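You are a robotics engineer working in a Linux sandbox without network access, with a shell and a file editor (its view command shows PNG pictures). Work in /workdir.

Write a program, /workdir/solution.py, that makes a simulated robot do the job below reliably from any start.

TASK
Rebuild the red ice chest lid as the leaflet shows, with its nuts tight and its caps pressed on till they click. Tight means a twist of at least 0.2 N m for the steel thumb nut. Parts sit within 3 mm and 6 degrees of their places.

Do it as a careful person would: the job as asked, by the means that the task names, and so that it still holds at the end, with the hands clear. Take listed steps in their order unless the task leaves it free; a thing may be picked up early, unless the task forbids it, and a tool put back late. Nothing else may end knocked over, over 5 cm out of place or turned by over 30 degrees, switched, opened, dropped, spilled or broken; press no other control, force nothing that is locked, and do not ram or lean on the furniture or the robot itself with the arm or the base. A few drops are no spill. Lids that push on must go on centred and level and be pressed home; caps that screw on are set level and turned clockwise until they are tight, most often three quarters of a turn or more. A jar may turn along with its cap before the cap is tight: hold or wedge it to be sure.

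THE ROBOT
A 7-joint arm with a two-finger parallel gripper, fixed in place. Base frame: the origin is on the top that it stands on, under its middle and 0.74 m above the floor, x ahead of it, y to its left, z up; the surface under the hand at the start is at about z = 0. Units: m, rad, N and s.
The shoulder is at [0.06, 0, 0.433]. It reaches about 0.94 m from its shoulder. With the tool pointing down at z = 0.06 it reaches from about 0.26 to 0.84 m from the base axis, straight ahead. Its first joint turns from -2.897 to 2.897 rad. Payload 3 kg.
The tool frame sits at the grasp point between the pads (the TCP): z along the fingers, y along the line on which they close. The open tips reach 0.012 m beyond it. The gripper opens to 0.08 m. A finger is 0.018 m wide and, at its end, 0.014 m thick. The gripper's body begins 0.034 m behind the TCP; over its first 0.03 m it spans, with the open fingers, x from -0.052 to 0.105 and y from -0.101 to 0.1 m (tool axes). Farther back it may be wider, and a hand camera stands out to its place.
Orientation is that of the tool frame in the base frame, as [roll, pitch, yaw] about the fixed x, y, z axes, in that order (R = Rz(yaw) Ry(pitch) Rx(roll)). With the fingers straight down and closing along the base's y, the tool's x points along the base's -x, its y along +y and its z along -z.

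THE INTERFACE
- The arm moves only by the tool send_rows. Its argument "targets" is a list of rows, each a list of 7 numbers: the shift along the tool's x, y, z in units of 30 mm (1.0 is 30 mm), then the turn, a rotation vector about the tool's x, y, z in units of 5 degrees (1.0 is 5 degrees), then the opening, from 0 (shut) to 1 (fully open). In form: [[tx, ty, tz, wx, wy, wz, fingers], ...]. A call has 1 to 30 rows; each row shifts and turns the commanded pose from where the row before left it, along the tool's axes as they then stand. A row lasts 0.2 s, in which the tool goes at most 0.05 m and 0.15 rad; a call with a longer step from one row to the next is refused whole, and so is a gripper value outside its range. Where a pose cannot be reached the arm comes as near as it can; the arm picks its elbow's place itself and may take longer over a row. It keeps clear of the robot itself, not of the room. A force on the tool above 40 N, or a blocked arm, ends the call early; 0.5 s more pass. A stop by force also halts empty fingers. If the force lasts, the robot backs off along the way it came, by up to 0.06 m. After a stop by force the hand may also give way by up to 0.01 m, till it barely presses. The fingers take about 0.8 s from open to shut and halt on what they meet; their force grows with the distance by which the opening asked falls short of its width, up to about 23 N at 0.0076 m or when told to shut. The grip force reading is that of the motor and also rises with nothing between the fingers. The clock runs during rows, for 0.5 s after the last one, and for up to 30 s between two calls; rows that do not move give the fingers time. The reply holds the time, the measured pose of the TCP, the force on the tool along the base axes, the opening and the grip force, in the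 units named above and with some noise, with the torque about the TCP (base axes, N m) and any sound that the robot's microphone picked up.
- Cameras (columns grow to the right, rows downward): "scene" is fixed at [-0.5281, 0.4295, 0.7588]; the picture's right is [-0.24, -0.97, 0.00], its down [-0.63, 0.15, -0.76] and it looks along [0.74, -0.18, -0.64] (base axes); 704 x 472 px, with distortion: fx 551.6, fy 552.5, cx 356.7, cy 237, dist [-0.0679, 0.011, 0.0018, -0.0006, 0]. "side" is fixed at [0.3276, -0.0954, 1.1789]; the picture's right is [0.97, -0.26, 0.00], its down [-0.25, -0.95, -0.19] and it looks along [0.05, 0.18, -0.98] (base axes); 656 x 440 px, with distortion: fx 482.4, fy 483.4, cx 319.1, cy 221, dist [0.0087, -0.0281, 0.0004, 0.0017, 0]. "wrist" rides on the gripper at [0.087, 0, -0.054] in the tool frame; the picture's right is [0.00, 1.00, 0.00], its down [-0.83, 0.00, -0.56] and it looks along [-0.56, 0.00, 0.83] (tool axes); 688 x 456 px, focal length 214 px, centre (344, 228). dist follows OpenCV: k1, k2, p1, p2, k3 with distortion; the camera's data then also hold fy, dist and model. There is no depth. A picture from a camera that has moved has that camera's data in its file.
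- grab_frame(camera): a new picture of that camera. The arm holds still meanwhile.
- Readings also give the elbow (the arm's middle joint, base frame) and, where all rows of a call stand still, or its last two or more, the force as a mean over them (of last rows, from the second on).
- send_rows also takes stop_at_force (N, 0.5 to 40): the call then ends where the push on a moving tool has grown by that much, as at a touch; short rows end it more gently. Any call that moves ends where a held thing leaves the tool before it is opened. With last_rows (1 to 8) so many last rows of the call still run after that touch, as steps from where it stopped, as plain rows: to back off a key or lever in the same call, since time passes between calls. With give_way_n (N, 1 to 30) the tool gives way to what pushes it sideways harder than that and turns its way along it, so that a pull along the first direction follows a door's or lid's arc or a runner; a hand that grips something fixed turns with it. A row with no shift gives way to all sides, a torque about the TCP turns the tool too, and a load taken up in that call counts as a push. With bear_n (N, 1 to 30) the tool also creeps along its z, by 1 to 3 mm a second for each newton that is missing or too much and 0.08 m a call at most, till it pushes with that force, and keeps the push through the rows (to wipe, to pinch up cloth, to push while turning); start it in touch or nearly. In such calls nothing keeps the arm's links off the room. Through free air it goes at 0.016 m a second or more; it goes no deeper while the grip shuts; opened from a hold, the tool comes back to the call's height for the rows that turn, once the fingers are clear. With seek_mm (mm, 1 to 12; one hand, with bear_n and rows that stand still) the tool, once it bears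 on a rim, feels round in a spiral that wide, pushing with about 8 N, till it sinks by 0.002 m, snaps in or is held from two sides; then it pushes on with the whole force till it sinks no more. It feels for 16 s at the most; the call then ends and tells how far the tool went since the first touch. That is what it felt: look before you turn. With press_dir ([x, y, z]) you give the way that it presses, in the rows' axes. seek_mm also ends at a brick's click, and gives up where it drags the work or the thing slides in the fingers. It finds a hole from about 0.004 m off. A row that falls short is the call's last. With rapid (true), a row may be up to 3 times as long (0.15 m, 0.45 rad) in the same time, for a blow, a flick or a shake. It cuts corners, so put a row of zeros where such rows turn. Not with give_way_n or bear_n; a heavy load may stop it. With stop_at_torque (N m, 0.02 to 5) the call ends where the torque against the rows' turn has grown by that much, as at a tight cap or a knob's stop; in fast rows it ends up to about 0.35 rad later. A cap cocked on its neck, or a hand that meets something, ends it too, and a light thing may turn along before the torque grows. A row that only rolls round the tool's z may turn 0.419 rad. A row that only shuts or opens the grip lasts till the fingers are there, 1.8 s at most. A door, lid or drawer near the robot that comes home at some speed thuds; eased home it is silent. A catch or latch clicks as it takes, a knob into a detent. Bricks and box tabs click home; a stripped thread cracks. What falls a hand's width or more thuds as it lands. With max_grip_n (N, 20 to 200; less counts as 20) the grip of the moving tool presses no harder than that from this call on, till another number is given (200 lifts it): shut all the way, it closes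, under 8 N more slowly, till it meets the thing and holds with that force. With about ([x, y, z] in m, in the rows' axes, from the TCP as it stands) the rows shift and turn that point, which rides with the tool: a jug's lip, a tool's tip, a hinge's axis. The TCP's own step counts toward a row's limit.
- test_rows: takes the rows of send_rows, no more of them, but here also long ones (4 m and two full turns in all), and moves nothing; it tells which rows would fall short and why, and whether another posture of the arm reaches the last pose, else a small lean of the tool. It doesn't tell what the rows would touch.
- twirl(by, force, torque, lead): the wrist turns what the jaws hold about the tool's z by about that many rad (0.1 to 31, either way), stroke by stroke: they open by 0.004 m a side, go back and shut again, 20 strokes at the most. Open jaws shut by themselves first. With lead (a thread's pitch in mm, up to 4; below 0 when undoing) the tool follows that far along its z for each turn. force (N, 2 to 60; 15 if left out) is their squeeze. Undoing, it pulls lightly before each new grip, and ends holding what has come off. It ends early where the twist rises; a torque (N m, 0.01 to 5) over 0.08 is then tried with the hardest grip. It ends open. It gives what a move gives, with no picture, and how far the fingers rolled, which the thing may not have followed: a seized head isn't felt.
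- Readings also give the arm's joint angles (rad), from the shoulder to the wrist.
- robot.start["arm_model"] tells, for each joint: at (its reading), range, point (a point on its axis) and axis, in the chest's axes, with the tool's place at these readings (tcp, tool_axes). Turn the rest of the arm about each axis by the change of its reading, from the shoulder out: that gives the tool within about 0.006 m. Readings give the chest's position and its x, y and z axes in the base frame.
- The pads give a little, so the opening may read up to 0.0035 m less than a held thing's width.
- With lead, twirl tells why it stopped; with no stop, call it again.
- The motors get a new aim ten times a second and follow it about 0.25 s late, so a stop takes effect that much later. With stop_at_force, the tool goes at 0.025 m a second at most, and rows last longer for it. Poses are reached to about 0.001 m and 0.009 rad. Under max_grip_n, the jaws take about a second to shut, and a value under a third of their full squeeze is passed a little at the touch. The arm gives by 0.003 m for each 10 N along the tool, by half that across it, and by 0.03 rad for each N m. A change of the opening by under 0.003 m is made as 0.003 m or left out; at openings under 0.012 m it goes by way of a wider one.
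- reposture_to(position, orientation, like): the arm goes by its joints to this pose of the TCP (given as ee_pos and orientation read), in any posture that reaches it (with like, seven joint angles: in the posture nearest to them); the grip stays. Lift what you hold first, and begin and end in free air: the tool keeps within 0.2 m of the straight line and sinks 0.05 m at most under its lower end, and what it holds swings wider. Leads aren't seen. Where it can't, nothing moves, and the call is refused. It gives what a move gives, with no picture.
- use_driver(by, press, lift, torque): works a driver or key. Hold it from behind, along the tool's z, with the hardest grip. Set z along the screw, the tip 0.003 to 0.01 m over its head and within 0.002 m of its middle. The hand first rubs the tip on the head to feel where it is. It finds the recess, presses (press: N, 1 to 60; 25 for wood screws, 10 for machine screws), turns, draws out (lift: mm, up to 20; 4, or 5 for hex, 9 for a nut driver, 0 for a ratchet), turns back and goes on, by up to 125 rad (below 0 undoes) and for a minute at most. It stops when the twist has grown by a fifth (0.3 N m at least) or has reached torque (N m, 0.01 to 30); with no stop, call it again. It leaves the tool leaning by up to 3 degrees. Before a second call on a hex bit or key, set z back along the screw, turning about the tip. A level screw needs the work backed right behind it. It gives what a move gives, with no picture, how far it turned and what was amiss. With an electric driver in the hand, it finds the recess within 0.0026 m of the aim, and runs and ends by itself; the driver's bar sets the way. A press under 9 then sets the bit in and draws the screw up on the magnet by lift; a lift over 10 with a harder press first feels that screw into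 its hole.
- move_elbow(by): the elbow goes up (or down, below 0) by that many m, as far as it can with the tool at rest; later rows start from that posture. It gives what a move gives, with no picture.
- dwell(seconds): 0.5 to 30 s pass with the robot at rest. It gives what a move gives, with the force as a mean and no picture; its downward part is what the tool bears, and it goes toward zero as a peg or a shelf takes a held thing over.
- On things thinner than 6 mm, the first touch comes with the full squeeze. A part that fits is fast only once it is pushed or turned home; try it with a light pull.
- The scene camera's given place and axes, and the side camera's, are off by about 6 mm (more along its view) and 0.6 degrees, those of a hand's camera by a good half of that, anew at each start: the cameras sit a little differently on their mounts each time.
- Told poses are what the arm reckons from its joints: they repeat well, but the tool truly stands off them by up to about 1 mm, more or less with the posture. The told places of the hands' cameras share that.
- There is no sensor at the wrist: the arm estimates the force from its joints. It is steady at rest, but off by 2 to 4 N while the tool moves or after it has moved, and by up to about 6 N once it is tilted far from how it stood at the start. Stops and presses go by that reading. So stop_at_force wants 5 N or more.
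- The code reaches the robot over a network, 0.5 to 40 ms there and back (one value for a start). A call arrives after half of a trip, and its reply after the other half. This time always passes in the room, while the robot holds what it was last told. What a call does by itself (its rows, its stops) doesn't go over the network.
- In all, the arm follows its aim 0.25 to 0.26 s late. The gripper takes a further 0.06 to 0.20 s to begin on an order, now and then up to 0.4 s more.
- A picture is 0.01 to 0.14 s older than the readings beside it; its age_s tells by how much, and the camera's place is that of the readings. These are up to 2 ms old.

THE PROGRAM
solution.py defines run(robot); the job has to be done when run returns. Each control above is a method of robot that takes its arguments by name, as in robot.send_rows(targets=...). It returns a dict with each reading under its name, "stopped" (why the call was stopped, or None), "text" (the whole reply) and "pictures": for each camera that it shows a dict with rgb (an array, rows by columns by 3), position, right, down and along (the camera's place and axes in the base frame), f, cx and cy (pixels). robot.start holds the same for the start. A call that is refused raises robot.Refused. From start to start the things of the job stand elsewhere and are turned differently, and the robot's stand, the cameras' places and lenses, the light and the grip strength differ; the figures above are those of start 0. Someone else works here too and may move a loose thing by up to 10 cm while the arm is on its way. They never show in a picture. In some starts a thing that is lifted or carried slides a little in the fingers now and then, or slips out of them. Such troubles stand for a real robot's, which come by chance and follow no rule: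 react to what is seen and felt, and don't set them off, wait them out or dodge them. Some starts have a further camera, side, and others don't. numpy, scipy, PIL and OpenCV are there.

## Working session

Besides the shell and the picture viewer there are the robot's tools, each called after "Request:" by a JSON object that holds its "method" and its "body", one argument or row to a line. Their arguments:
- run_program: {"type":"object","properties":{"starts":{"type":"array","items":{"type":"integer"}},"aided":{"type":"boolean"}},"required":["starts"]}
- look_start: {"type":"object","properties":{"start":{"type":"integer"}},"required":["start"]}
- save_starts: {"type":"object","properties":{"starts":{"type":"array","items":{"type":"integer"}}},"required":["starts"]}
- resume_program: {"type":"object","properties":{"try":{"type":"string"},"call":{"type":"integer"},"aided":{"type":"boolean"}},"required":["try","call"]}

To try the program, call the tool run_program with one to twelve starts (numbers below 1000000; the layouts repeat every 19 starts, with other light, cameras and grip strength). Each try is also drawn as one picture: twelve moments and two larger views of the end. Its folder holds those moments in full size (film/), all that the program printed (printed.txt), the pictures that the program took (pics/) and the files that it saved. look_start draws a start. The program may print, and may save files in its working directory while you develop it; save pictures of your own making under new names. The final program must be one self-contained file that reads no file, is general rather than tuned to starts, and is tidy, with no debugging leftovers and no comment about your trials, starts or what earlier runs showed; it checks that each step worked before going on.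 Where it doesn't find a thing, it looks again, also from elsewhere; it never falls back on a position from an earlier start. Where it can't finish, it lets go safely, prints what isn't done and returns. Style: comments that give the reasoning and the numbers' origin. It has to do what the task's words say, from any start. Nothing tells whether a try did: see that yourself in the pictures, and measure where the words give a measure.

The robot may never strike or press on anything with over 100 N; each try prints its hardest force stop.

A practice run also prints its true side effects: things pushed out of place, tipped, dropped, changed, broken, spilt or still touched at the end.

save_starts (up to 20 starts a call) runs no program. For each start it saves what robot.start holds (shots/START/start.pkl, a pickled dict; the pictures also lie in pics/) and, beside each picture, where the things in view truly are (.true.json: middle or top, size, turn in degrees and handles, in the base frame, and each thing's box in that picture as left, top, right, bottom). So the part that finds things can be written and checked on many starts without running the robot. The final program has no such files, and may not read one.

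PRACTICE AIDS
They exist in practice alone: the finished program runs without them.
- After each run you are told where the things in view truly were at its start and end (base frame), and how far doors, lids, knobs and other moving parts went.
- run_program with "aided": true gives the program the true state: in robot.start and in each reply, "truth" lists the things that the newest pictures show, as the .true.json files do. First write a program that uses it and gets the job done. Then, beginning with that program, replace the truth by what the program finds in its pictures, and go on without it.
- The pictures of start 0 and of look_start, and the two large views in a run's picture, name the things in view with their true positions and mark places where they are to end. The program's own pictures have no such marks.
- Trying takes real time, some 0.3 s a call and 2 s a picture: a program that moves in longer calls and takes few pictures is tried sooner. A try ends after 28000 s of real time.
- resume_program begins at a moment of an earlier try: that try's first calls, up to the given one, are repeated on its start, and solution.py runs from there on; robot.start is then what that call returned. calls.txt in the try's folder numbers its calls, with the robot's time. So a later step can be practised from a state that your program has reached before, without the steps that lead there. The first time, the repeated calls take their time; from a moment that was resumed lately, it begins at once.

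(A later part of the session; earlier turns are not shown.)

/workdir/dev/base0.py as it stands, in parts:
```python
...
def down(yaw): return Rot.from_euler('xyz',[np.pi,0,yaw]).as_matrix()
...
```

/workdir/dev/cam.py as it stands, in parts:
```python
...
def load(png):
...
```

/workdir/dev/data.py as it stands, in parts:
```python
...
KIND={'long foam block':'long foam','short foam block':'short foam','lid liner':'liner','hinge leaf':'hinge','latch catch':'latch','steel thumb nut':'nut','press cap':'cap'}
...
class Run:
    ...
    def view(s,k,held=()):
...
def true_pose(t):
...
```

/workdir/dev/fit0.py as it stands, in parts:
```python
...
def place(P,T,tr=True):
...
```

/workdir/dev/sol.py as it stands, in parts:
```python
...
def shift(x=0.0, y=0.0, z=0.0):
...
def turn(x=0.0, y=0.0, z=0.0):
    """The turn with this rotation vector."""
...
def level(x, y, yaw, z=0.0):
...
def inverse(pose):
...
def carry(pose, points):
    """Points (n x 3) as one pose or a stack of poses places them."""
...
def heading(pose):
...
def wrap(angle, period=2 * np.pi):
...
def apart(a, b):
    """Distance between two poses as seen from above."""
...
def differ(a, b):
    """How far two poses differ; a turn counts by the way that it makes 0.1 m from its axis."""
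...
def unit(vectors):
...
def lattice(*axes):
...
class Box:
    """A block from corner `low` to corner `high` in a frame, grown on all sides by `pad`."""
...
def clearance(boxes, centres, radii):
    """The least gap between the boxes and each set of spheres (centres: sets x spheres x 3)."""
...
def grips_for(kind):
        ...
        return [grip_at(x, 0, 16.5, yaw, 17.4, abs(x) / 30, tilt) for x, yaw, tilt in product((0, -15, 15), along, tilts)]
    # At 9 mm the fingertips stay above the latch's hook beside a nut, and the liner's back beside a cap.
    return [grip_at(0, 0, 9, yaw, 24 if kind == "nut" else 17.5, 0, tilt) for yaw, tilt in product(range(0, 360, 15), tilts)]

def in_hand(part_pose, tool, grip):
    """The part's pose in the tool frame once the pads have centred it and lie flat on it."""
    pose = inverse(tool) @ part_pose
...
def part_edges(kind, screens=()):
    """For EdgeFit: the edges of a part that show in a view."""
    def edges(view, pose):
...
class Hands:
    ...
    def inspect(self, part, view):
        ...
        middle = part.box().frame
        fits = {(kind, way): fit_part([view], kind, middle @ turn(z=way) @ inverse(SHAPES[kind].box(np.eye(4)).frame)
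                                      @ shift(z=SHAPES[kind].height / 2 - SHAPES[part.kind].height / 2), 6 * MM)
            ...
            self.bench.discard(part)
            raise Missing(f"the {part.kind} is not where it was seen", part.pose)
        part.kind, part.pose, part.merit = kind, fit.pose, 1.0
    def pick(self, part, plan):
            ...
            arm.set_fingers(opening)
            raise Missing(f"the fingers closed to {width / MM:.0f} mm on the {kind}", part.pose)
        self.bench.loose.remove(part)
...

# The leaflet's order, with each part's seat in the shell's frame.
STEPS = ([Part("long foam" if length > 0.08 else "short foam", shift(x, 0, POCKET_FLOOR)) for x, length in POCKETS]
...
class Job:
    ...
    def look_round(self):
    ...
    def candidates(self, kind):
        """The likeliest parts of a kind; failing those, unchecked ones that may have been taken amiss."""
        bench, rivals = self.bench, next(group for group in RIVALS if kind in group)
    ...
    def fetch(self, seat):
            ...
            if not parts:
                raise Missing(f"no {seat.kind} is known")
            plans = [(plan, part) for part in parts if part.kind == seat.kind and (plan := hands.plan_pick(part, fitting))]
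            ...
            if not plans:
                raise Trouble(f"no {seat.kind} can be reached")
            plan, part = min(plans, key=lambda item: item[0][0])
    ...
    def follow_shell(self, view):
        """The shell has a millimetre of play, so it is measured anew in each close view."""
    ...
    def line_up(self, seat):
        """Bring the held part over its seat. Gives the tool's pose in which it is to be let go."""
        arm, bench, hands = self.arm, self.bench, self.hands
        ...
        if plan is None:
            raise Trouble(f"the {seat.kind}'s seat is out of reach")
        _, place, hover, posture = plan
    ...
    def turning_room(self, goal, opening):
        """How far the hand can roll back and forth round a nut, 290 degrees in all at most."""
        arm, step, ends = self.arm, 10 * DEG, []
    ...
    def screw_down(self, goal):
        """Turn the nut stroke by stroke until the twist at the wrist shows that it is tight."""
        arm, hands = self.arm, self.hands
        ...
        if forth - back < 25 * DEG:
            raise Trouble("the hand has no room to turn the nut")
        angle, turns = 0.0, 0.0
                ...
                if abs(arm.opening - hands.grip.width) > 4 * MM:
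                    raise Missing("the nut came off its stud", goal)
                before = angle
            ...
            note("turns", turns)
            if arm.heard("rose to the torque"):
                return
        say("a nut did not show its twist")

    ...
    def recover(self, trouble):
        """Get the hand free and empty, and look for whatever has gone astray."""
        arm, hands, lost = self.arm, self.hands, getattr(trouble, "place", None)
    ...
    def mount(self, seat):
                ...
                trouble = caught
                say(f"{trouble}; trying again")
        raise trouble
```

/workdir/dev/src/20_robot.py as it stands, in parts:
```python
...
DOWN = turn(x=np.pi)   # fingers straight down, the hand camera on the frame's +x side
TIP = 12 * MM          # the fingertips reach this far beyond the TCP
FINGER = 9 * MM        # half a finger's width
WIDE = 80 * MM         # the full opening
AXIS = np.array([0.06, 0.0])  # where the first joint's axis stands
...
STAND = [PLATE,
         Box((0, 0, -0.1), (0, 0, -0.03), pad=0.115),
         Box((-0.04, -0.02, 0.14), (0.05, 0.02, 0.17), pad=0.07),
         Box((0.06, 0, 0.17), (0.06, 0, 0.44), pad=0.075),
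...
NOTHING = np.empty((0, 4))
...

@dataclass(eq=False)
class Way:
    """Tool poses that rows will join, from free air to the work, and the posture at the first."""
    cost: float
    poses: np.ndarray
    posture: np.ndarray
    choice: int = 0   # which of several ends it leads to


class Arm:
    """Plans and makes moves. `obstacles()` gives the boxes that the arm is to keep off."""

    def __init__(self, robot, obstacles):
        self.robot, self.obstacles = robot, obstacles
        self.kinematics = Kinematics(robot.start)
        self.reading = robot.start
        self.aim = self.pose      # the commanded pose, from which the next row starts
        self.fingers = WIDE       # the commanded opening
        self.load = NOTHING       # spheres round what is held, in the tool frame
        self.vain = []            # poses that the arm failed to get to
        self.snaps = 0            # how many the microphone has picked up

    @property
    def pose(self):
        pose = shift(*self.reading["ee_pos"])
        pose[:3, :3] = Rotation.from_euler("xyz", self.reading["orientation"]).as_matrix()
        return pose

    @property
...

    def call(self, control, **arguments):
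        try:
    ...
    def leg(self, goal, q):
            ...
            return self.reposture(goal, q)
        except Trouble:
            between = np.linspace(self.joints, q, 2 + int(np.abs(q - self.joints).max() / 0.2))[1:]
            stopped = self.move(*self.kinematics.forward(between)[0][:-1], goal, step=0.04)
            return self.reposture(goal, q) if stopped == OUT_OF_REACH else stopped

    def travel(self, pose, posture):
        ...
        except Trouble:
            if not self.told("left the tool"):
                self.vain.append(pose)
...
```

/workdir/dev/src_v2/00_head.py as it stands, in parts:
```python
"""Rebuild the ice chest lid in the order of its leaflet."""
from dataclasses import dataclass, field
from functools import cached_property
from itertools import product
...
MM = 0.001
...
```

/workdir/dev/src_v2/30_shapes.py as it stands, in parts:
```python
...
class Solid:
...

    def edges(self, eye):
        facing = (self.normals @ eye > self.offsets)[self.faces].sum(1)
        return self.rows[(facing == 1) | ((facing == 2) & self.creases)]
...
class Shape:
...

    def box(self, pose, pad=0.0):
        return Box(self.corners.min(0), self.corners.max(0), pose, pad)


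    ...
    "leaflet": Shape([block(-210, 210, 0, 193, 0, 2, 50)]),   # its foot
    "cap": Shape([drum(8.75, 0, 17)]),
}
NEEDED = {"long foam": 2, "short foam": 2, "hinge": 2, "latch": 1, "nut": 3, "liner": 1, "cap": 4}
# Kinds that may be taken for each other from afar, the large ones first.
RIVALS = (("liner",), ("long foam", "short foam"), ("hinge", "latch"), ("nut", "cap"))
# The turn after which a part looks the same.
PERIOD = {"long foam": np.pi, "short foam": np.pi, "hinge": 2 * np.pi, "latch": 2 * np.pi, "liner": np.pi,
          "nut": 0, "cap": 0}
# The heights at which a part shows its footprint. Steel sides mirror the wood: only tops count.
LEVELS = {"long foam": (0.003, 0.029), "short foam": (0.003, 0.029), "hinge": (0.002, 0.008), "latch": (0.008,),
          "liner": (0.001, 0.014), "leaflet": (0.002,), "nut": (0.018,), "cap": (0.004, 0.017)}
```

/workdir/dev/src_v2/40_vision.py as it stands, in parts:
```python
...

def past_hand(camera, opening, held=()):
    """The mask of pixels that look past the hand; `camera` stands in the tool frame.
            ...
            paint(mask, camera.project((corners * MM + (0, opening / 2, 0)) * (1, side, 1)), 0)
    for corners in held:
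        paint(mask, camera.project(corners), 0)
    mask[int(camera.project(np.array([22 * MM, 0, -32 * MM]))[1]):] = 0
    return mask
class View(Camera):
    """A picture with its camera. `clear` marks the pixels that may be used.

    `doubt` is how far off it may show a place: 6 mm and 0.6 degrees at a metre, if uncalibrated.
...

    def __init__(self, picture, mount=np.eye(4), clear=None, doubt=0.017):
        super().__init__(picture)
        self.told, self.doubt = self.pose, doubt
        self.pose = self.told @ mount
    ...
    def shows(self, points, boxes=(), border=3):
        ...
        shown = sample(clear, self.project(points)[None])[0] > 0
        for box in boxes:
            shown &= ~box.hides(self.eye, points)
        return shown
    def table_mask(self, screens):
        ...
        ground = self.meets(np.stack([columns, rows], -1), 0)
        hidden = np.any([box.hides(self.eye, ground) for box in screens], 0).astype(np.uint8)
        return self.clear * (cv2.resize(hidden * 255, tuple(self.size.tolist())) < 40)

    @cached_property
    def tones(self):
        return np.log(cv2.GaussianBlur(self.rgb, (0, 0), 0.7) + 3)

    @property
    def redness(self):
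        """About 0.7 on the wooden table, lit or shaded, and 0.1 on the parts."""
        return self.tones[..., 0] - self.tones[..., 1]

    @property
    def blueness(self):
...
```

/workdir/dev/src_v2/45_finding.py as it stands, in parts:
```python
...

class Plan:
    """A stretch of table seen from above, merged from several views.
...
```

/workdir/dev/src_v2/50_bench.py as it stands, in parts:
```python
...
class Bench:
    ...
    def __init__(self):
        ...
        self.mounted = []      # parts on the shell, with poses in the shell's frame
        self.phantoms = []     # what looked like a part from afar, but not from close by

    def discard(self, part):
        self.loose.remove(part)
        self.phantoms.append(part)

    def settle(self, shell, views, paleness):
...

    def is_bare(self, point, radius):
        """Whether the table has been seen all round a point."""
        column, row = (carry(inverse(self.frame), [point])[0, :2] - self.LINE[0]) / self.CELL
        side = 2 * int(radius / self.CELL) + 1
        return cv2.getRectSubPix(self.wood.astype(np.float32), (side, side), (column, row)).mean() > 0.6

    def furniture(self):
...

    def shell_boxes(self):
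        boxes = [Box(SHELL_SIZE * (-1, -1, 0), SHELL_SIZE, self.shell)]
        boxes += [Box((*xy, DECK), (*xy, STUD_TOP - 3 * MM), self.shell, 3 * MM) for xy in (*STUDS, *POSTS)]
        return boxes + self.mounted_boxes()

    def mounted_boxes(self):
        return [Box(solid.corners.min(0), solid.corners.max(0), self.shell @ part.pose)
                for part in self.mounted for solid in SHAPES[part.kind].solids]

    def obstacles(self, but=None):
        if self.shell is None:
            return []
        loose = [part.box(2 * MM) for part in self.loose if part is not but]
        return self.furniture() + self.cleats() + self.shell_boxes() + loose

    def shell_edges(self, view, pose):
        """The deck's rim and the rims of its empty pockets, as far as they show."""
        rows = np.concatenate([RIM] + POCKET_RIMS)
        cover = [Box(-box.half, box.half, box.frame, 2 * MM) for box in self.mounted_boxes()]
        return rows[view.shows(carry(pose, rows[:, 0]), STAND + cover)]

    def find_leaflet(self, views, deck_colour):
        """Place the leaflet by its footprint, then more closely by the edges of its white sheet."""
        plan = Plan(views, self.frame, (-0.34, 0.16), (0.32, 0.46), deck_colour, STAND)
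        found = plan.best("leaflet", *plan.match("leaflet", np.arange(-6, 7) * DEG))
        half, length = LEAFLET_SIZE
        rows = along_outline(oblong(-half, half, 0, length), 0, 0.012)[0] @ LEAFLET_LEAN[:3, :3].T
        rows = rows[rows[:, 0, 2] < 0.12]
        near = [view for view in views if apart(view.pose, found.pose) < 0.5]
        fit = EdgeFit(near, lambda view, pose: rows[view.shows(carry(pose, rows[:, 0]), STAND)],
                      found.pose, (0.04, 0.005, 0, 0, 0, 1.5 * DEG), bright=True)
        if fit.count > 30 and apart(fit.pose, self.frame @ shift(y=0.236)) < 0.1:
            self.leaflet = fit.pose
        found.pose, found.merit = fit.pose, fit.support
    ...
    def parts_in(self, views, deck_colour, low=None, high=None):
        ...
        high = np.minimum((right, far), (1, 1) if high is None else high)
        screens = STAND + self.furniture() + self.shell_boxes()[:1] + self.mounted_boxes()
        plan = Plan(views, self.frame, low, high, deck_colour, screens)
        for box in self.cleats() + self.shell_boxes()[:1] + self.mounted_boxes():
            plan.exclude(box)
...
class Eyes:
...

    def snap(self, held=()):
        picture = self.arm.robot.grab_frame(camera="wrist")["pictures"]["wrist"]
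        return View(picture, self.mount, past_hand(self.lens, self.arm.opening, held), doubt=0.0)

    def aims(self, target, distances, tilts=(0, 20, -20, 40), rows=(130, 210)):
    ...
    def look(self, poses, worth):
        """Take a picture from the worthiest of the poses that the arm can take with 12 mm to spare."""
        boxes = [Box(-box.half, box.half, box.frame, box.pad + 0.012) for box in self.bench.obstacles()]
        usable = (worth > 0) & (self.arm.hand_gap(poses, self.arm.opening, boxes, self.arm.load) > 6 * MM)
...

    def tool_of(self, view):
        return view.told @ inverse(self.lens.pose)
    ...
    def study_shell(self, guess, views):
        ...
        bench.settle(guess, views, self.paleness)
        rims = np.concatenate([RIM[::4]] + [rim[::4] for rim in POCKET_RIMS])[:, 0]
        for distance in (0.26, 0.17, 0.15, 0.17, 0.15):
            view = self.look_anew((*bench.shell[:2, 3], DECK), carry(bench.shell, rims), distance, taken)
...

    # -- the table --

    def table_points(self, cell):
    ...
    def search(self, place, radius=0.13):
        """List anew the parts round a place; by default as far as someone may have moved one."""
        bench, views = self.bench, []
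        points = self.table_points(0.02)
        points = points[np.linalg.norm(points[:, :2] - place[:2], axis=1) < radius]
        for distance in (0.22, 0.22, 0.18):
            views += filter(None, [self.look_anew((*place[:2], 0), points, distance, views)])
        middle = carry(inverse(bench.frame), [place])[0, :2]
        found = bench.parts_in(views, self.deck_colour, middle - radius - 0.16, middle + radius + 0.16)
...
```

```bash
cd /workdir; sed -n 670,706p runs/017_start46/log.txt > /tmp/a.txt; python3 - <<'P'
import re
L=open('/workdir/runs/017_start46/log.txt').read().split('\n')
for l in L[669:706]+['...']+L[846:880]:
    if 'inhand' in l: continue
    l=re.sub(r'-?\d+\.\d{5,}(e-\d+)?', lambda m: '%.3f'%float(m.group()), l.rstrip())
    l=l.replace("the commanded pose now lies on the row's line, as far along as the tool got","").replace("the force on the tool changed by as much as was asked","FORCE").replace("send_rows","rows").replace("reposture_to","repo").replace(", ",",")
    print(l[:210])
P
grep -h "^# pressed\|^# down\|^# felt\|=====" runs/017_start46/log.txt runs/017_start42/log.txt | cut -c1-60 | tr '\n' ' '
```

```text
# ===== liner 78
501 t811 rows [0.0,0.0,0.0,0.0,0.0,0.0,31.4,1] -> [0.3479,-0.0891,0.111] F [2.17,-0.11,-2.11] T [0.09,0.27,-0.06] op 0.0317 0.1
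502 t814 repo [0.236,0.199,0.103] -> [0.2365,0.1987,0.1037] F [2.2,-1.5,-1.1] T [0.13,0.28,-0.08] op 0.0317 0.0 q [0.52,0.39,0.01,2.75,-1.88,0.0,-1.57]
503 grab_frame pic 86
# inspect liner {('liner',0): (0.88,130)} [-2.01 -2.55  0.  ]
504 t815 rows [-3.2,0.2,50.0,0.0,0.0,-1.0,31.4,3] -> [0.2343,0.1964,0.0534] F [1.5,-3.3,-0.3] T [0.35,0.21,0.0] op 0.0317 0.0
505 t817 rows [0.0,-0.0,25.0,0.0,0.0,0.0,31.4,1] 6 -> [0.2341,0.1962,0.0286] F [3.3,-0.9,-0.1] T [0.06,0.38,0.08] op 0.0317 0.1
506 t818 rows [0.0,0.0,0.0,0.0,0.0,0.0,0.0,1] -> [0.2341,0.1962,0.0286] F [2.88,-1.02,-0.59] T [-0.12,0.46,0.12] op 0.0177 22.7
507 grab_frame pic 87
508 t819 rows [0.0,0.0,-54.0,0.0,0.0,0.0,0.0,3] -> [0.2346,0.1965,0.0824] F [1.6,-1.2,-0.7] T [0.14,0.1,-0.05] op 0.0177 21.7
509 t823 repo [0.411,0.226,0.369] -> [0.4115,0.2256,0.3699] F [1.2,-0.6,-2.2] T [0.0,-0.11,0.17] op 0.0177 22.1 q [1.04,-0.44,-0.32,2.79,-1.45,0.78,-1.9]
510 t826 repo [0.235,0.197,0.383] -> [0.2341,0.1968,0.3826] F [2.5,-1.1,-2.8] T [0.16,0.39,0.0] op 0.0177 22.1 q [1.75,-1.33,-0.84,2.9,-0.82,1.5,-2.42]
511 t828 repo [0.376,0.146,0.323] -> [0.3765,0.1468,0.3225] F [1.6,-3.3,-0.5] T [0.08,0.33,0.02] op 0.0177 22.0 q [0.84,-0.5,-0.43,2.85,-0.42,0.75,-2.42]
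512 t830 repo [0.403,-0.036,0.105] -> [0.4031,-0.036,0.1046] F [0.2,-1.1,-0.4] T [0.1,0.11,-0.05] op 0.0177 21.9 q [-0.1,0.37,-0.01,2.82,-0.02,-0.04,-2.43]
513 grab_frame pic 88
# shell 0.0 0 [0. 0. 0. 0.] [ 1.5   1.5   0.5  12.22]
514 t831 rows [-0.1,0.0,29.0,-0.0,0.0,0.0,0.0,2] -> [0.4039,-0.0359,0.0753] F [2.6,-1.7,-1.6] T [0.13,0.14,0.04] op 0.0177 22.0
515 t832 rows [-0.1,0.0,22.5,0.0,0.0,0.0,0.0,8] 6 -> [0.4032,-0.0352,0.0669] F [0.2,1.3,-2.0] T [-0.03,0.19,-0.12] op 0.0177 21.9 <<stopped in row 5: FORCE; >>
# down [-0.27  0.91 12.3 ] [ 0.02 -0.17 -0.18]
516 t843 rows [0.0,0.0,0.0,0.0,0.0,0.0,0.0,5] 10 3 [-0.0,0.0,1.0] -> [0.4003,-0.0336,0.0543] F [1.21,-1.13,4.51] T [-0.15,0.06,-0.06] op 0.0177 22.2 <<the tool went since the first touch: [-0.0027,0.0017,-0.000
# felt [-3.17  2.51 -0.3 ]
517 t844 rows [0.0,0.0,0.0,0.0,0.0,0.0,23.4,1] -> [0.4002,-0.0336,0.0543] F [1.68,-0.65,0.45] T [-0.06,0.26,0.01] op 0.0237 0.1
518 t844 rows [-0.0,0.0,-20.0,0.0,0.0,0.0,23.4,1] -> [0.4007,-0.0336,0.0741] F [3.2,-2.4,-0.8] T [0.11,0.4,-0.08] op 0.0237 0.1
519 t846 rows [0.1,-0.0,-55.0,0.0,0.0,0.0,23.4,3] -> [0.3999,-0.0335,0.1289] F [3.2,-1.6,-3.1] T [0.11,0.24,-0.25] op 0.0237 0.0
520 grab_frame pic 89
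# shell 1.0 50 [-0.01  0.55  0.19 19.88] [1.5  0.14 0.2  2.04]
# verify liner 0.64 79 [-3.11 -0.76] 0.017
# TRUTH lid liner [-2.63 -1.51 16.  ] -45.0 0 [0.026,0.058]
...
611 t967 rows [0.0,0.0,0.0,0.0,0.0,0.0,31.5,1] -> [0.2896,0.0337,0.1139] F [2.58,-1.5,-2.03] T [0.07,0.33,-0.05] op 0.032 0.1
612 t971 repo [0.539,-0.305,0.096] -> [0.5385,-0.3052,0.0961] F [0.2,-2.6,-0.9] T [0.06,0.1,-0.1] op 0.032 0.0 q [-0.56,0.67,-0.01,2.09,0.01,0.38,-1.88]
613 grab_frame pic 104
# inspect cap {('nut',0): (0.43,40),('cap',0): (0.9,46)} [ 1.09 -0.96  0.  ]
614 t972 rows [0.6,-1.3,50.0,-0.0,-0.0,0.0,31.5,3] -> [0.5405,-0.3058,0.0462] F [1.3,-2.0,0.0] T [0.13,0.31,0.03] op 0.032 0.1
615 t973 rows [0.0,-0.0,25.0,0.0,0.0,0.0,31.5,2] 6 -> [0.5399,-0.3055,0.0209] F [1.8,-2.4,1.0] T [0.1,0.4,0.27] op 0.032 0.0
616 t974 rows [0.0,0.0,0.0,0.0,0.0,0.0,0.0,1] -> [0.5396,-0.3057,0.0209] F [1.67,-2.32,1.07] T [0.07,0.41,0.26] op 0.0168 22.0
617 grab_frame pic 105
618 t976 rows [0.0,0.0,-54.0,0.0,0.0,0.0,0.0,4] -> [0.5395,-0.3056,0.0746] F [0.5,-2.6,-1.4] T [0.09,0.17,0.1] op 0.0168 22.2
619 t978 repo [0.334,0.08,0.154] -> [0.3338,0.08,0.1536] F [1.1,-1.6,-1.0] T [0.13,0.09,0.08] op 0.0168 21.8 q [-0.34,0.1,0.42,3.0,-0.7,0.07,-1.31]
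620 t981 repo [0.334,0.08,0.104] -> [0.3348,0.0798,0.1037] F [2.3,-3.0,0.9] T [0.15,0.42,0.04] op 0.0168 22.2 q [0.36,0.35,-0.12,2.97,-0.22,-0.17,-1.64]
621 grab_frame pic 106
# shell 1.0 37 [ 0.25 -0.37  0.22  1.06] [0.35 0.21 0.19 3.07]
622 t982 rows [0.2,0.4,40.0,0.0,-0.0,-0.1,0.0,3] -> [0.3345,0.0792,0.064] F [1.5,-1.7,-0.3] T [0.06,0.1,0.03] op 0.0168 21.8
623 t983 rows [-0.0,0.0,10.0,0.0,0.0,0.0,0.0,4] 6 -> [0.3343,0.0786,0.0544] F [1.0,-2.6,-0.5] T [0.17,0.21,0.2] op 0.0168 22.1
# down [ 0.06 -0.4   0.5 ] [-0.09  0.06  0.18]
624 t984 rows [0.0,0.0,0.0,0.0,0.0,0.0,22.5,1] -> [0.3343,0.0787,0.0544] F [1.13,-2.43,-0.35] T [0.15,0.23,0.18] op 0.0228 0.1
625 t985 rows [0.0,-0.0,-20.0,0.0,0.0,0.0,22.5,1] -> [0.3343,0.0787,0.0739] F [0.3,-1.7,-2.0] T [0.21,-0.02,-0.02] op 0.0228 0.0
626 t986 rows [0.0,0.0,0.0,0.0,0.0,0.0,0.0,1] -> [0.3343,0.0788,0.0737] F [0.2,-1.78,-1.86] T [0.24,-0.04,-0.05] op 0.0 16.9
627 t987 rows [0.6,-0.0,6.9,0.0,0.0,0.0,0.0,1] -> [0.3342,0.0788,0.0673] F [0.5,-3.1,-0.9] T [0.26,0.05,0.23] op 0.0 17.3
628 t989 rows [-0.1,0.0,18.0,0.0,0.0,0.0,0.0,9] 25 -> [0.3355,0.0785,0.0604] F [1.4,-1.4,-0.5] T [0.12,0.02,0.15] op 0.0 17.3 <<heard: snap | stopped in row 7: FORCE; >>
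# pressed [ 1.01 -0.06  1.4 ]
629 t990 rows [0.1,-0.0,-55.0,0.0,0.0,0.0,0.0,3] -> [0.3341,0.0782,0.1147] F [0.1,-2.5,-1.8] T [0.1,0.09,-0.14] op 0.0 17.6
630 grab_frame pic 107
# shell 1.0 38 [ 0.27 -0.5  -0.02 -0.29] [0.36 0.21 0.2  3.11]
# verify cap 0.85 44 [-0.42  0.29] -0.000
# TRUTH press cap [-0.64  0.35 10.  ] -136.0 0 [0.031,0.048]
# ===== cap 107
# ===== long foam 21 # down [ 0.03 -0.65  0.3 ] [-0.21 -0.11  0.08] # pressed [ 0.09 -0.59 -0.8 ] # ===== short foam 52 # down [-0.06 -0.36  0.2 ] [-0.09  0.17  0.06] # pressed [-0.56 -0.66 -0.7 ] # ===== short foam 56 # down [-0.08 -0.64  0.4 ] [ 0.03 -0.11  0.03] # pressed [ 0.05 -0.81 -0.8 ] # ===== long foam 65 # down [ 0.28 -0.4   0.2 ] [ 0.09 -0.11 -0.17] # pressed [-0.57 -0.25  0.6 ] # ===== hinge 67 # down [-0.32 -0.48  0.1 ] [-0.03  0.06 -0.1 ] # ===== hinge 69 # down [ 0.04 -0.28  0.7 ] [0.09 0.17 0.08] # ===== latch 71 # down [-0.34  0.03  0.5 ] [-0.21 -0.06 -0.29] # ===== nut 73 # down [-0.88  0.09  5.9 ] [ 0.21 -0.06 -0.03] # ===== nut 75 # down [-0.35  0.57  6.4 ] [-0.02  0.34  0.16] # ===== nut 76 # down [-0.08  0.12  6.3 ] [-0.21 -0.06 -0.15] # ===== liner 78 # down [-0.27  0.91 12.3 ] [ 0.02 -0.17 -0.18] # felt [-3.17  2.51 -0.3 ] # ===== cap 82 # down [0.09 0.89 0.7 ] [ 0.02 -0.11  0.33] # pressed [0.74 0.04 0.2 ] # ===== cap 104 # down [ 0.06 -0.4   0.5 ] [-0.09  0.06  0.18] # pressed [ 1.01 -0.06  1.4 ] # ===== cap 107 # down [-0.98 -0.03  0.4 ] [-0.02 -0.11  0.27] # pressed [ 0.74  0.1  -0.  ] # ===== cap 109 # down [-0.13  0.16  0.6 ] [-0.09 -0.    0.2 ] # pressed [0.42 0.08 1.4 ] # ===== long foam 25 # down [ 0.27 -0.1   0.5 ] [-0.03  0.06  0.1 ] # pressed [ 0.04  0.31 -0.6 ] # ===== short foam 87 # down [-0.4   0.06  0.3 ] [-0.21 -0.12  0.2 ] # pressed [ 0.5  -0.28 -0.6 ] # ===== short foam 91 #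 down [ 0.19 -0.57 11.9 ] [ 0.21 -0.    0.05] # pressed [-0.39  3.4  13.4 ] # ===== long foam 124 # down [ 0.14 -0.23 -0.2 ] [-0.32 -0.   -0.03] # pressed [ 0.14 -0.3  -0.8 ] # ===== hinge 156 # down [-0.24 -0.72  4.6 ] [-0.21 -0.06 -0.16] # felt [1.46 1.28 1.3 ] # ===== hinge 158 # down [-0.27 -0.22  0.  ] [-0.03  0.    0.05] # ===== latch 161 # down [-0.09 -0.6   0.1 ] [-0.02 -0.23 -0.06] # ===== nut 168 # down [-1.28  0.3   6.6 ] [-0.09 -0.06  0.09] # ===== nut 170 # down [-0.17 -0.34  6.2 ] [-0.09  0.   -0.02] # ===== nut 172 # down [-0.88 -0.15  6.6 ] [ 0.21  0.06 -0.19] # ===== liner 174 # down [ 0.34 -0.06 16.5 ] [-0.09  0.11 -0.02] # felt [-3.06 -1.96 11.2 ] 
```

```bash
cd /workdir && python3 - <<'P'
import re
def sub(path, old, new, count=1):
    s=open(path).read()
    assert s.count(old)>=1, (path, old)
    open(path,'w').write(s.replace(old,new,count))

# ---- shapes
f='dev/src/30_shapes.py'
sub(f,'''    def box(self, pose, pad=0.0):
        return Box(self.corners.min(0), self.corners.max(0), pose, pad)
''','''    @cached_property
    def spheres(self):
        """Rows of (x, y, z, radius) that line the solids from within, 16 mm apart at most."""
        rows = []
        for box in (solid.box() for solid in self.solids):
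            inner = np.maximum(box.half - 3.5 * MM, 0)
            centres = lattice(*[np.linspace(-half, half, 1 + int(np.ceil(half / 0.008))) for half in inner])
            rows += [(*centre, 4 * MM) for centre in carry(box.frame, centres[(np.abs(centres) == inner).any(1)])]
        return np.array(rows)
''')
sub(f,'''    def edges(self, eye):
        facing = (self.normals''','''    def box(self, pose=np.eye(4), pad=0.0):
        return Box(self.corners.min(0), self.corners.max(0), pose, pad)

    def edges(self, eye):
        facing = (self.normals''')
sub(f,'''    "cap": Shape([drum(8.75, 0, 17)]),
}''','''    "cap": Shape([drum(8.75, 0, 17)]),
    # For carrying: the bare shell, built round its two middle pockets, and the finished lid.
    "shell": Shape([block(-148, 148, 33, 98, 0, 26), block(-148, 148, -98, -33, 0, 26), block(-8, 8, -33, 33, 0, 26),
                    block(-148, -51, -33, 33, 0, 26), block(51, 148, -33, 33, 0, 26)]
                   + [block(x - 3, x + 3, y - 3, y + 3, 26, 43) for x, y in np.vstack([STUDS, POSTS]) / MM]),
    "lid": Shape([block(-148, 148, -98, 98, 0, 26), block(-141, 141, -53, 53, 26, 41), block(-35, 35, -8.7, 8.7, 41, 57),
                  block(-110, 110, 64, 108, 26, 38), block(-26, 26, -112, -64, 26, 41)]
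                 + [block(x - 12, x + 12, y - 12, y + 12, 34, 52) for x, y in STUDS / MM]
                 + [block(x - 9, x + 9, y - 9, y + 9, 30, 47) for x, y in POSTS / MM]),
}
WHOLE = ("shell", "lid")''')
sub(f,'''          "nut": 0, "cap": 0}
# The heights''','''          "nut": 0, "cap": 0, "shell": 2 * np.pi, "lid": 2 * np.pi}
# The heights''')
s=open(f).read().rstrip('\n')+'''


@dataclass(eq=False)
class Part:
    kind: str
    pose: np.ndarray
    merit: float = 0.0   # how well it matched its pattern from afar; 1 once it was checked from close by

    @property
    def shape(self):
        return SHAPES[self.kind]

    @property
    def spheres(self):
        return np.c_[carry(self.pose, self.shape.spheres[:, :3]), self.shape.spheres[:, 3]]

    def box(self, pad=0.0):
        return Box(self.shape.corners.min(0), self.shape.corners.max(0), self.pose, pad)

    def boxes(self, pad=0.0):
        return [solid.box(self.pose, pad) for solid in self.shape.solids]

    def within(self, frame):
        """The same part, given that its pose is one in this frame."""
        return Part(self.kind, frame @ self.pose, self.merit)

'''
open(f,'w').write(s)

# ---- finding
f='dev/src/45_finding.py'
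s=open(f).read()
s=s[s.index('class Plan:'):]
open(f,'w').write('\n'+s)

# ---- vision
f='dev/src/40_vision.py'
sub(f,'def past_hand(camera, opening, held=()):','def past_hand(camera, opening):')
sub(f,'''    for corners in held:
        paint(mask, camera.project(corners), 0)
''','')
sub(f,'''    """A picture with its camera. `clear` marks the pixels that may be used.
''','''    """A picture with its camera. `clear` marks the pixels that may be used, `screens` what is held.
''')
sub(f,'''clear=None, doubt=0.017):
        super().__init__(picture)
        self.told, self.doubt = self.pose, doubt''','''clear=None, doubt=0.017, screens=()):
        super().__init__(picture)
        self.told, self.doubt, self.screens = self.pose, doubt, screens''')
sub(f,'''        for box in boxes:
            shown &= ~box.hides''','''        for box in (*boxes, *self.screens):
            shown &= ~box.hides''')
sub(f,'for box in screens], 0).astype','for box in (*screens, *self.screens)], 0).astype')

# ---- bench
f='dev/src/50_bench.py'
sub(f,'''        self.phantoms = []     # what looked like a part from afar, but not from close by

    def discard(self, part):
        self.loose.remove(part)
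        self.phantoms.append(part)
''','''        self.held = None       # the part in the hand, with its pose in the tool frame
        self.phantoms = []     # what looked like a part from afar, but not from close by
        self.reserved = []     # boxes round places that are to stay free

    def discard(self, part):
        self.loose.remove(part)
        self.phantoms.append(part)

    def leave(self, part):
        """Note that a part now lies on the table."""
        if part.kind in WHOLE:
            self.shell = part.pose
        else:
            self.loose.append(part)
''')
sub(f,'''    def is_bare(self, point, radius):
        """Whether the table has been seen all round a point."""
        column, row = (carry(inverse(self.frame), [point])[0, :2] - self.LINE[0]) / self.CELL
        side = 2 * int(radius / self.CELL) + 1
        return cv2.getRectSubPix(self.wood.astype(np.float32), (side, side), (column, row)).mean() > 0.6
''','''    def bareness(self, points):
        """For each set of points, the share of them under which the bare table has been seen."""
        cells = (carry(inverse(self.frame), points)[..., :2] - self.LINE[0]) / self.CELL
        return sample(self.wood.astype(np.float32), cells).mean(-1)
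''')
old=open(f).read(); a=old.index('    def shell_boxes(self):'); b=old.index('    def find_leaflet')
new='''    def shell_boxes(self):
        """The shell's body, its studs and posts, and what is mounted on it."""
        boxes = [Box(SHELL_SIZE * (-1, -1, 0), SHELL_SIZE, self.shell)]
        boxes += [Box((*xy, DECK), (*xy, STUD_TOP - 3 * MM), self.shell, 3 * MM) for xy in (*STUDS, *POSTS)]
        return boxes + self.mounted_boxes(self.shell)

    def mounted_boxes(self, shell, pad=0.0):
        return [box for part in self.mounted for box in part.within(shell).boxes(pad)]

    def obstacles(self, *but):
        """All that stands in the hand's way, but for what it holds and the parts named."""
        if self.shell is None:
            return []
        lifted = any(part and part.kind in WHOLE for part in (self.held, *but))
        loose = [part.box(2 * MM) for part in self.loose if part not in but]
        return self.furniture() + self.cleats() + ([] if lifted else self.shell_boxes()) + loose

    def shell_edges(self, view, pose):
        """The deck's rim and the rims of its empty pockets, as far as they show."""
        rows = np.concatenate([RIM] + POCKET_RIMS)
        return rows[view.shows(carry(pose, rows[:, 0]), STAND + self.mounted_boxes(pose, 2 * MM))]

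    def shell_in(self, view, near):
        """The shell's pose as one close view shows it round a point, or None.

        It includes the play of the arm's joints in that posture, so it suits the next move only.
        """
        fit = EdgeFit([view], self.shell_edges, self.shell, (2.5 * MM, 2.5 * MM, 0.5 * MM, 0, 0, 1 * DEG),
                      bright=True, pivot=shift(*near))
        note("shell", round(fit.support, 2), fit.count, fit.change * fit.spread / MM, fit.doubt / MM)
        return shift(z=-fit.pose[2, 3]) @ fit.pose if fit.support > 0.7 and fit.count > 15 else None

'''
open(f,'w').write(old[:a]+new+old[b:])
sub(f,'''        screens = STAND + self.furniture() + self.shell_boxes()[:1] + self.mounted_boxes()
        plan = Plan(views, self.frame, low, high, deck_colour, screens)
        for box in self.cleats() + self.shell_boxes()[:1] + self.mounted_boxes():''','''        shell = self.shell_boxes()[:1] + self.mounted_boxes(self.shell)
        plan = Plan(views, self.frame, low, high, deck_colour, STAND + self.furniture() + shell)
        for box in self.cleats() + shell:''')
sub(f,'''    def snap(self, held=()):
        picture = self.arm.robot.grab_frame(camera="wrist")["pictures"]["wrist"]
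        return View(picture, self.mount, past_hand(self.lens, self.arm.opening, held), doubt=0.0)
''','''    def snap(self):
        picture = self.arm.robot.grab_frame(camera="wrist")["pictures"]["wrist"]
        screens = self.bench.held.within(self.arm.pose).boxes(3 * MM) if self.bench.held else []
        return View(picture, self.mount, past_hand(self.lens, self.arm.opening), 0.0, screens)
''')
sub(f,'''                except Trouble:
                    continue
                return self.snap()''','''                except Trouble:
                    if self.arm.dropped:
                        raise
                    continue
                return self.snap()''')
sub(f,'''    def tool_of(self, view):''','''    def look_round(self, target, points, distances):
        """Pictures of the points round a target, each from another side."""
        views = []
        for distance in distances:
            views += filter(None, [self.look_anew(target, points, distance, views)])
        return views

    def tool_of(self, view):''')
sub(f,'''        rims = np.concatenate([RIM[::4]] + [rim[::4] for rim in POCKET_RIMS])[:, 0]
        for distance''','''        rims = np.concatenate([RIM] + POCKET_RIMS)[::4, 0]
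        for distance''')
sub(f,'''    # -- the table --
''','''    def follow_shell(self):
        """Measure the shell anew from two sides: work on it shifts it, and so may other people."""
        bench, views = self.bench, []
        for distances, doubts in (((0.17, 0.17), (4 * MM, 20 * MM)), ((0.28, 0.28), (20 * MM,))):
            views += self.look_round((*bench.shell[:2, 3], DECK), carry(bench.shell, RIM[::4, 0]), distances)
            guesses = [bench.shell] if len(doubts) > 1 else [
                guess @ turn(z=np.pi * (guess[:, 0] @ bench.shell[:, 0] < 0)) for guess in shell_guesses(views)[:3]]
            for guess, doubt in product(guesses, doubts):
                fit = EdgeFit(views, bench.shell_edges, guess, (doubt, doubt, 0, 0, 0, doubt / 0.15), bright=True)
                note("follow", round(fit.support, 2), fit.count, (inverse(bench.shell) @ fit.pose)[:2, 3] / MM, heading(inverse(bench.shell) @ fit.pose) / DEG)
                if fit.support > 0.7 and fit.count > 60:
                    bench.shell = fit.pose
                    return views
        raise Trouble("the shell was not found again")

    # -- the table --
''')
sub(f,'''        bench, views = self.bench, []
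        points = self.table_points(0.02)
        points = points[np.linalg.norm(points[:, :2] - place[:2], axis=1) < radius]
        for distance in (0.22, 0.22, 0.18):
            views += filter(None, [self.look_anew((*place[:2], 0), points, distance, views)])
''','''        bench, points = self.bench, self.table_points(0.02)
        points = points[np.linalg.norm(points[:, :2] - place[:2], axis=1) < radius]
        views = self.look_round((*place[:2], 0), points, (0.22, 0.22, 0.18))
''')

# ---- robot
f='dev/src/20_robot.py'
sub(f,'''    def call(self, control''','''    @property
    def dropped(self):
        return self.told("left the tool")

    def call(self, control''')
sub(f,'if not self.told("left the tool"):','if not self.dropped:')
P
cat > dev/src/60_hands.py <<'E'
# ---------------------------------------------------------------------------
# Picking parts up and setting them down.
# ---------------------------------------------------------------------------

def in_hand(part_pose, tool, grip):
    """The part's pose in the tool frame once the pads have centred it and lie flat on it."""
    pose = inverse(tool) @ part_pose
    middle, axis = carry(pose, [grip.middle])[0], pose[:3, :3] @ grip.axis
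    swing = np.cross(axis, (0, np.sign(axis[1]), 0))
    swing = unit(swing) * np.arcsin(np.linalg.norm(swing))
    return shift(middle[0], 0, middle[2]) @ turn(*swing) @ shift(*-middle) @ pose


class Grip:
    """A way to take a part that lies flat. It is given in mm and degrees, in the part's frame.

    The pads close at (x, y) on two faces `width` apart, the camera toward `yaw`, the lowest
    fingertip `tips` above the underside. For tight places the hand may lean back (`tilt`) or to
    the side (`roll`), or stand turned (`skew`) or off the middle (`aside`): closing then draws
    the light part into line. The price is 0 for the best grip, and under 1 for upright ones.
    """

    def __init__(self, x, y, tips, yaw, width, price, tilt=0, roll=0, skew=0, aside=0):
        attitude = turn(z=(yaw + skew) * DEG) @ DOWN @ turn(y=tilt * DEG) @ turn(x=roll * DEG)
        self.width = width * MM
        self.span = (width + 2 * abs(aside) + 30 * (abs(np.sin(roll * DEG)) + abs(np.sin(skew * DEG)))) * MM
        corners = lattice((-FINGER, FINGER), (-self.span / 2 - 0.02, self.span / 2 + 0.02), (TIP,))
        self.middle = np.array([x, y, tips]) * MM - (0, 0, carry(attitude, corners)[:, 2].min())
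        self.axis = turn(z=yaw * DEG)[:3, 1]
        self.pose = shift(*self.middle) @ attitude @ shift(y=aside * MM)
        self.price = (price + bool(tilt or roll) + abs(tilt) / 40 + abs(roll) / 12
                      + bool(skew or aside) + abs(skew) / 15 + abs(aside) / 16)

    @property
    def held(self):
        return in_hand(np.eye(4), self.pose, self)


@cache
def grips_for(kind):
    tilts, across, along = (0, 15, -15, 30, 43), (90, -90), (0, 180)
    if "foam" in kind:
        # 12 mm of the block between the pads, which is as much as will stand proud of the deck.
        ys = (0, -20, 20) if kind == "long foam" else (0, -10, 10)
        grips = [Grip(0, y, 17, yaw, 41, abs(y) / 60, tilt) for y, yaw, tilt in product(ys, across, tilts)]
        grips += [Grip(0, y, 17, yaw, 41, abs(y) / 60, tilt, aside=aside)
                  for y, yaw, tilt, aside in product(ys, across, (0, 20), (-8, 8, -16, 16))]
        grips += [Grip(0, y, tips, yaw, 41, abs(y) / 60, tilt, side * roll, aside=side * aside)
                  for y, yaw, tilt, side, (tips, roll, aside) in
                  product(ys, across, (0, 25), (-1, 1), ((12, 10, 0), (12, 10, 12), (12, 10, -12), (6, 20, 0)))]
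        if kind == "short foam":
            grips += [Grip(0, 0, 17, yaw, 64, 0.6, tilt) for yaw, tilt in product(along, tilts)]
        return grips
    if kind in ("hinge", "latch"):
        # By the ends of the row of holes, so that a push on the stud cannot tip the plate.
        if kind == "hinge":
            holds = [(0, 1, 90, 50, 0), (0, 9, 90, 50, 0.7), (0, 3.5, 0, 33, 1.5), (-18, 9, 0, 44, 1.5), (18, 9, 0, 44, 1.5)]
        else:
            holds = [(0, -1, 90, 52, 0), (0, -9, 90, 52, 0.7), (0, -11, 0, 48, 1.5)]
        return [Grip(x, y, 1.5, yaw + half, width, price, tilt, skew=skew)
                for (x, y, yaw, width, price), half, tilt, skew in product(holds, along, tilts, (0, -20, 20))]
    if kind == "liner":
        return [Grip(x, 0, 16.5, yaw, 17.4, abs(x) / 30, tilt) for x, yaw, tilt in product((0, -15, 15), along, tilts)]
    if kind == "shell":   # by the rib between the middle pockets
        return [Grip(0, y, 14, yaw, 16, abs(y) / 20, tilt) for y, yaw, tilt in product((0, -10, 10), across, tilts)]
    if kind == "lid":     # by the liner's handle, across it or end to end
        return [Grip(0, y, 42.5, yaw, width, price, tilt) for y, yaws, width, price in ((0, along, 17.4, 0), (0, across, 70, 0.5))
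                for yaw, tilt in product(yaws, tilts)]
    # At 9 mm the fingertips stay above the latch's hook beside a nut, and the liner's back beside a cap.
    width, yaws = 24 if kind == "nut" else 17.5, range(0, 360, 15)
    return ([Grip(0, 0, 9, yaw, width, 0, tilt) for yaw, tilt in product(yaws, tilts)]
            + [Grip(0, 0, 9, yaw, width, 1, tilt, aside=aside) for yaw, tilt, aside in product(yaws, (0, 30), (-20, 20))])


def part_edges(kind, screens=()):
    """For EdgeFit: the edges of a part that show in a view."""
    def edges(view, pose):
        rows = SHAPES[kind].edges(carry(inverse(pose), [view.eye])[0])
        return rows[view.shows(carry(pose, rows[:, 0]), screens)]
    return edges


def fit_part(views, part, doubt, screens=()):
    """Fit a part that lies flat within `doubt` of its pose."""
    swing = min(12 * DEG, doubt / part.shape.radius) if PERIOD[part.kind] else 0
    return EdgeFit(views, part_edges(part.kind, STAND + list(screens)), part.pose, (doubt, doubt, 0, 0, 0, swing))


@dataclass(eq=False)
class Reach:
    """How to get at a part: the way leads along the fingers to the grip."""
    part: Part
    grip: Grip
    opening: float
    way: Way


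class Hands:
    """Takes and leaves parts."""

    HOVER = 0.075   # this far back from a grip, the part is in the middle of the hand's picture
    LIFT = 0.05     # carried this high, a part clears everything on the table or on the shell
    TOUCH = 6       # N; the force reading wanders by up to 4 N while the arm moves
    REGRIP = 8.0    # the price of a grip that has to be changed before the part can be mounted

    def __init__(self, arm, bench, eyes):
        self.arm, self.bench, self.eyes = arm, bench, eyes
        self.grip = None
        self.origin = None    # where the held part was taken from
        self.way_out = []     # tool poses that lead from the work back to free air
        self.doubted = None   # the pose of the part that last seemed to have moved under the hand

    def hold(self, part):
        self.bench.held = part
        self.arm.load = NOTHING if part is None else part.spheres

    def shut(self, kind):
        """Hard parts get the full grip, foam no more than it takes to hold it safely."""
        self.arm.set_fingers(0, max_grip_n=22 if "foam" in kind else 200)

    def feels(self, kind, grip):
        """Whether the shut fingers have the part. Foam gives by about 17 mm, the pads by up to 3.5 mm."""
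        give = 30 * MM if "foam" in kind else 5 * MM
        return grip.width - give < self.arm.opening < grip.width + 3 * MM

    def carefully(self, stopped=None):
        """Check a move that was made with a part in the hand."""
        kind = self.bench.held.kind
        if self.arm.dropped or not self.feels(kind, self.grip):
            raise Trouble(f"the {kind} slipped out of the fingers")
        if stopped:
            raise Trouble(f"a move with the {kind} was stopped: {stopped}")

    def back_out(self):
        """Go back to free air; gives the reason if that fails."""
        poses, self.way_out = self.way_out, []
        return self.arm.move(*poses, step=0.02) if poses else None

    # -- picking --

    def reaches(self, part, grips, boxes):
        """The free ways to those grips, with 7 mm beside each pad or, at a price, 3 mm."""
        boxes = boxes + part.boxes(-0.5 * MM) * bool(PERIOD[part.kind])
        for span, (room, penalty) in product({grip.span for grip in grips}, ((14 * MM, 0), (6 * MM, 0.5))):
            some, opening = [grip for grip in grips if grip.span == span], min(WIDE, span + room)
            ways = np.array([[part.pose @ grip.pose @ shift(z=-back) for back in (self.HOVER, 0.03, 0)] for grip in some])
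            postures, costs = self.arm.postures(ways, opening, boxes)
            tight = 100 * np.maximum(0, 8 * MM - self.arm.hand_gap(ways[:, -1], opening, boxes[:len(boxes) - len(part.boxes()) * bool(PERIOD[part.kind])], table=False))
            for grip, poses, posture, cost in zip(some, ways, postures, costs + tight + penalty):
                if np.isfinite(cost):
                    yield Reach(part, grip, opening, Way(cost + grip.price, poses, posture))

    def lifting(self, held, tool, grip, boxes):
        """The way by which a part, gripped at this tool pose, could have come down."""
        return self.arm.way_in([tool], grip.width, boxes, held.spheres, self.LIFT)

    def plan_pick(self, part, onward=lambda grip: 0.0, ignoring=()):
        """The cheapest Reach for a part, or None. `onward` gives the cost of going on from a grip."""
        boxes, grips, best = self.bench.obstacles(part, *ignoring), grips_for(part.kind), None
        for price in sorted({int(grip.price) for grip in grips}):
            if best and best.way.cost < price + 0.6:
                break
            found = self.reaches(part, [grip for grip in grips if int(grip.price) == price], boxes)
            for reach in sorted(found, key=lambda reach: reach.way.cost):
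                if best and best.way.cost < reach.way.cost + 0.2:
                    break
                reach.way.cost += onward(reach.grip)
                if (best is None or reach.way.cost < best.way.cost) and self.lifting(
                        Part(part.kind, reach.grip.held), reach.way.poses[-1], reach.grip, boxes):
                    best = reach
        return best

    def inspect(self, part, view):
        """Measure a part in a close view; the first time, try the kinds it may have been taken for."""
        if part.kind in WHOLE:
            pose = self.bench.shell_in(view, part.pose[:3, 3])
            if pose is None:
                self.eyes.follow_shell()
                raise Trouble("the shell had moved")
            part.pose = pose
            return
        guesses = [part]
        if part.merit < 1:
            middle = part.box().frame
            for kind in next(rivals for rivals in RIVALS if part.kind in rivals):
                centre = Part(kind, np.eye(4)).box().frame[:3, 3]
                guesses += [Part(kind, middle @ turn(z=yaw) @ shift(-centre[0], -centre[1], -middle[2, 3]))
                            for yaw in ((0, np.pi) if PERIOD[kind] > np.pi else (0,)) if yaw or kind != part.kind]
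        fits = [fit_part([view], guess, 8 * MM) for guess in guesses]
        best = np.argmax([fit.support + 0.06 * (guess is part) for fit, guess in zip(fits, guesses)])
        note("inspect", [(g.kind, round(f.support, 2), f.count) for g, f in zip(guesses, fits)], (fits[best].pose[:3, 3] - part.pose[:3, 3]) / MM)
        if fits[best].support < 0.45 or fits[best].count < 15:
            self.bench.discard(part)
            raise Missing(f"the {part.kind} is not where it was seen", part.pose)
        part.kind, part.pose, part.merit = guesses[best].kind, fits[best].pose, 1.0

    def has_moved(self, part):
        """A last look before closing: an oblong part may have slid along the pads unfelt."""
        if not PERIOD[part.kind] or part.kind in WHOLE or (
                self.doubted is not None and differ(self.doubted, part.pose) < 3 * MM):
            return False
        fit = fit_part([self.eyes.snap()], part, 8 * MM)
        note("last look", round(fit.support, 2), fit.count, (fit.pose[:3, 3] - part.pose[:3, 3]) / MM)
        self.doubted = part.pose if fit.support < 0.3 or apart(fit.pose, part.pose) > 3 * MM else None
        return self.doubted is not None

    def pick(self, reach):
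        """Look once more from above a part, take it and lift it. Gives False if it has to be planned anew."""
        arm, part, grip = self.arm, reach.part, reach.grip
        kind, hover, boxes = part.kind, reach.way.poses[0], self.bench.obstacles(part)
        arm.set_fingers(reach.opening)
        arm.travel(hover, reach.way.posture)
        self.inspect(part, self.eyes.snap())
        goal = part.pose @ grip.pose
        if not PERIOD[kind]:
            goal[:3, :3] = hover[:3, :3]
        if (part.kind != kind or differ(goal, reach.way.poses[-1]) > 0.03
                or arm.hand_gap(goal[None], reach.opening, boxes)[0] < -1.5 * MM):
            return False
        self.way_out = [goal @ shift(z=-self.HOVER)]
        stopped = arm.move(goal @ shift(z=-0.035))
        for force in (self.TOUCH, 1.5 * self.TOUCH) * (not stopped):   # the first stop may be a false one
            stopped = arm.move(goal, stop_at_force=force)
            if not stopped:
                break
        if np.linalg.norm(arm.pose[:3, 3] - goal[:3, 3]) > 2.5 * MM:
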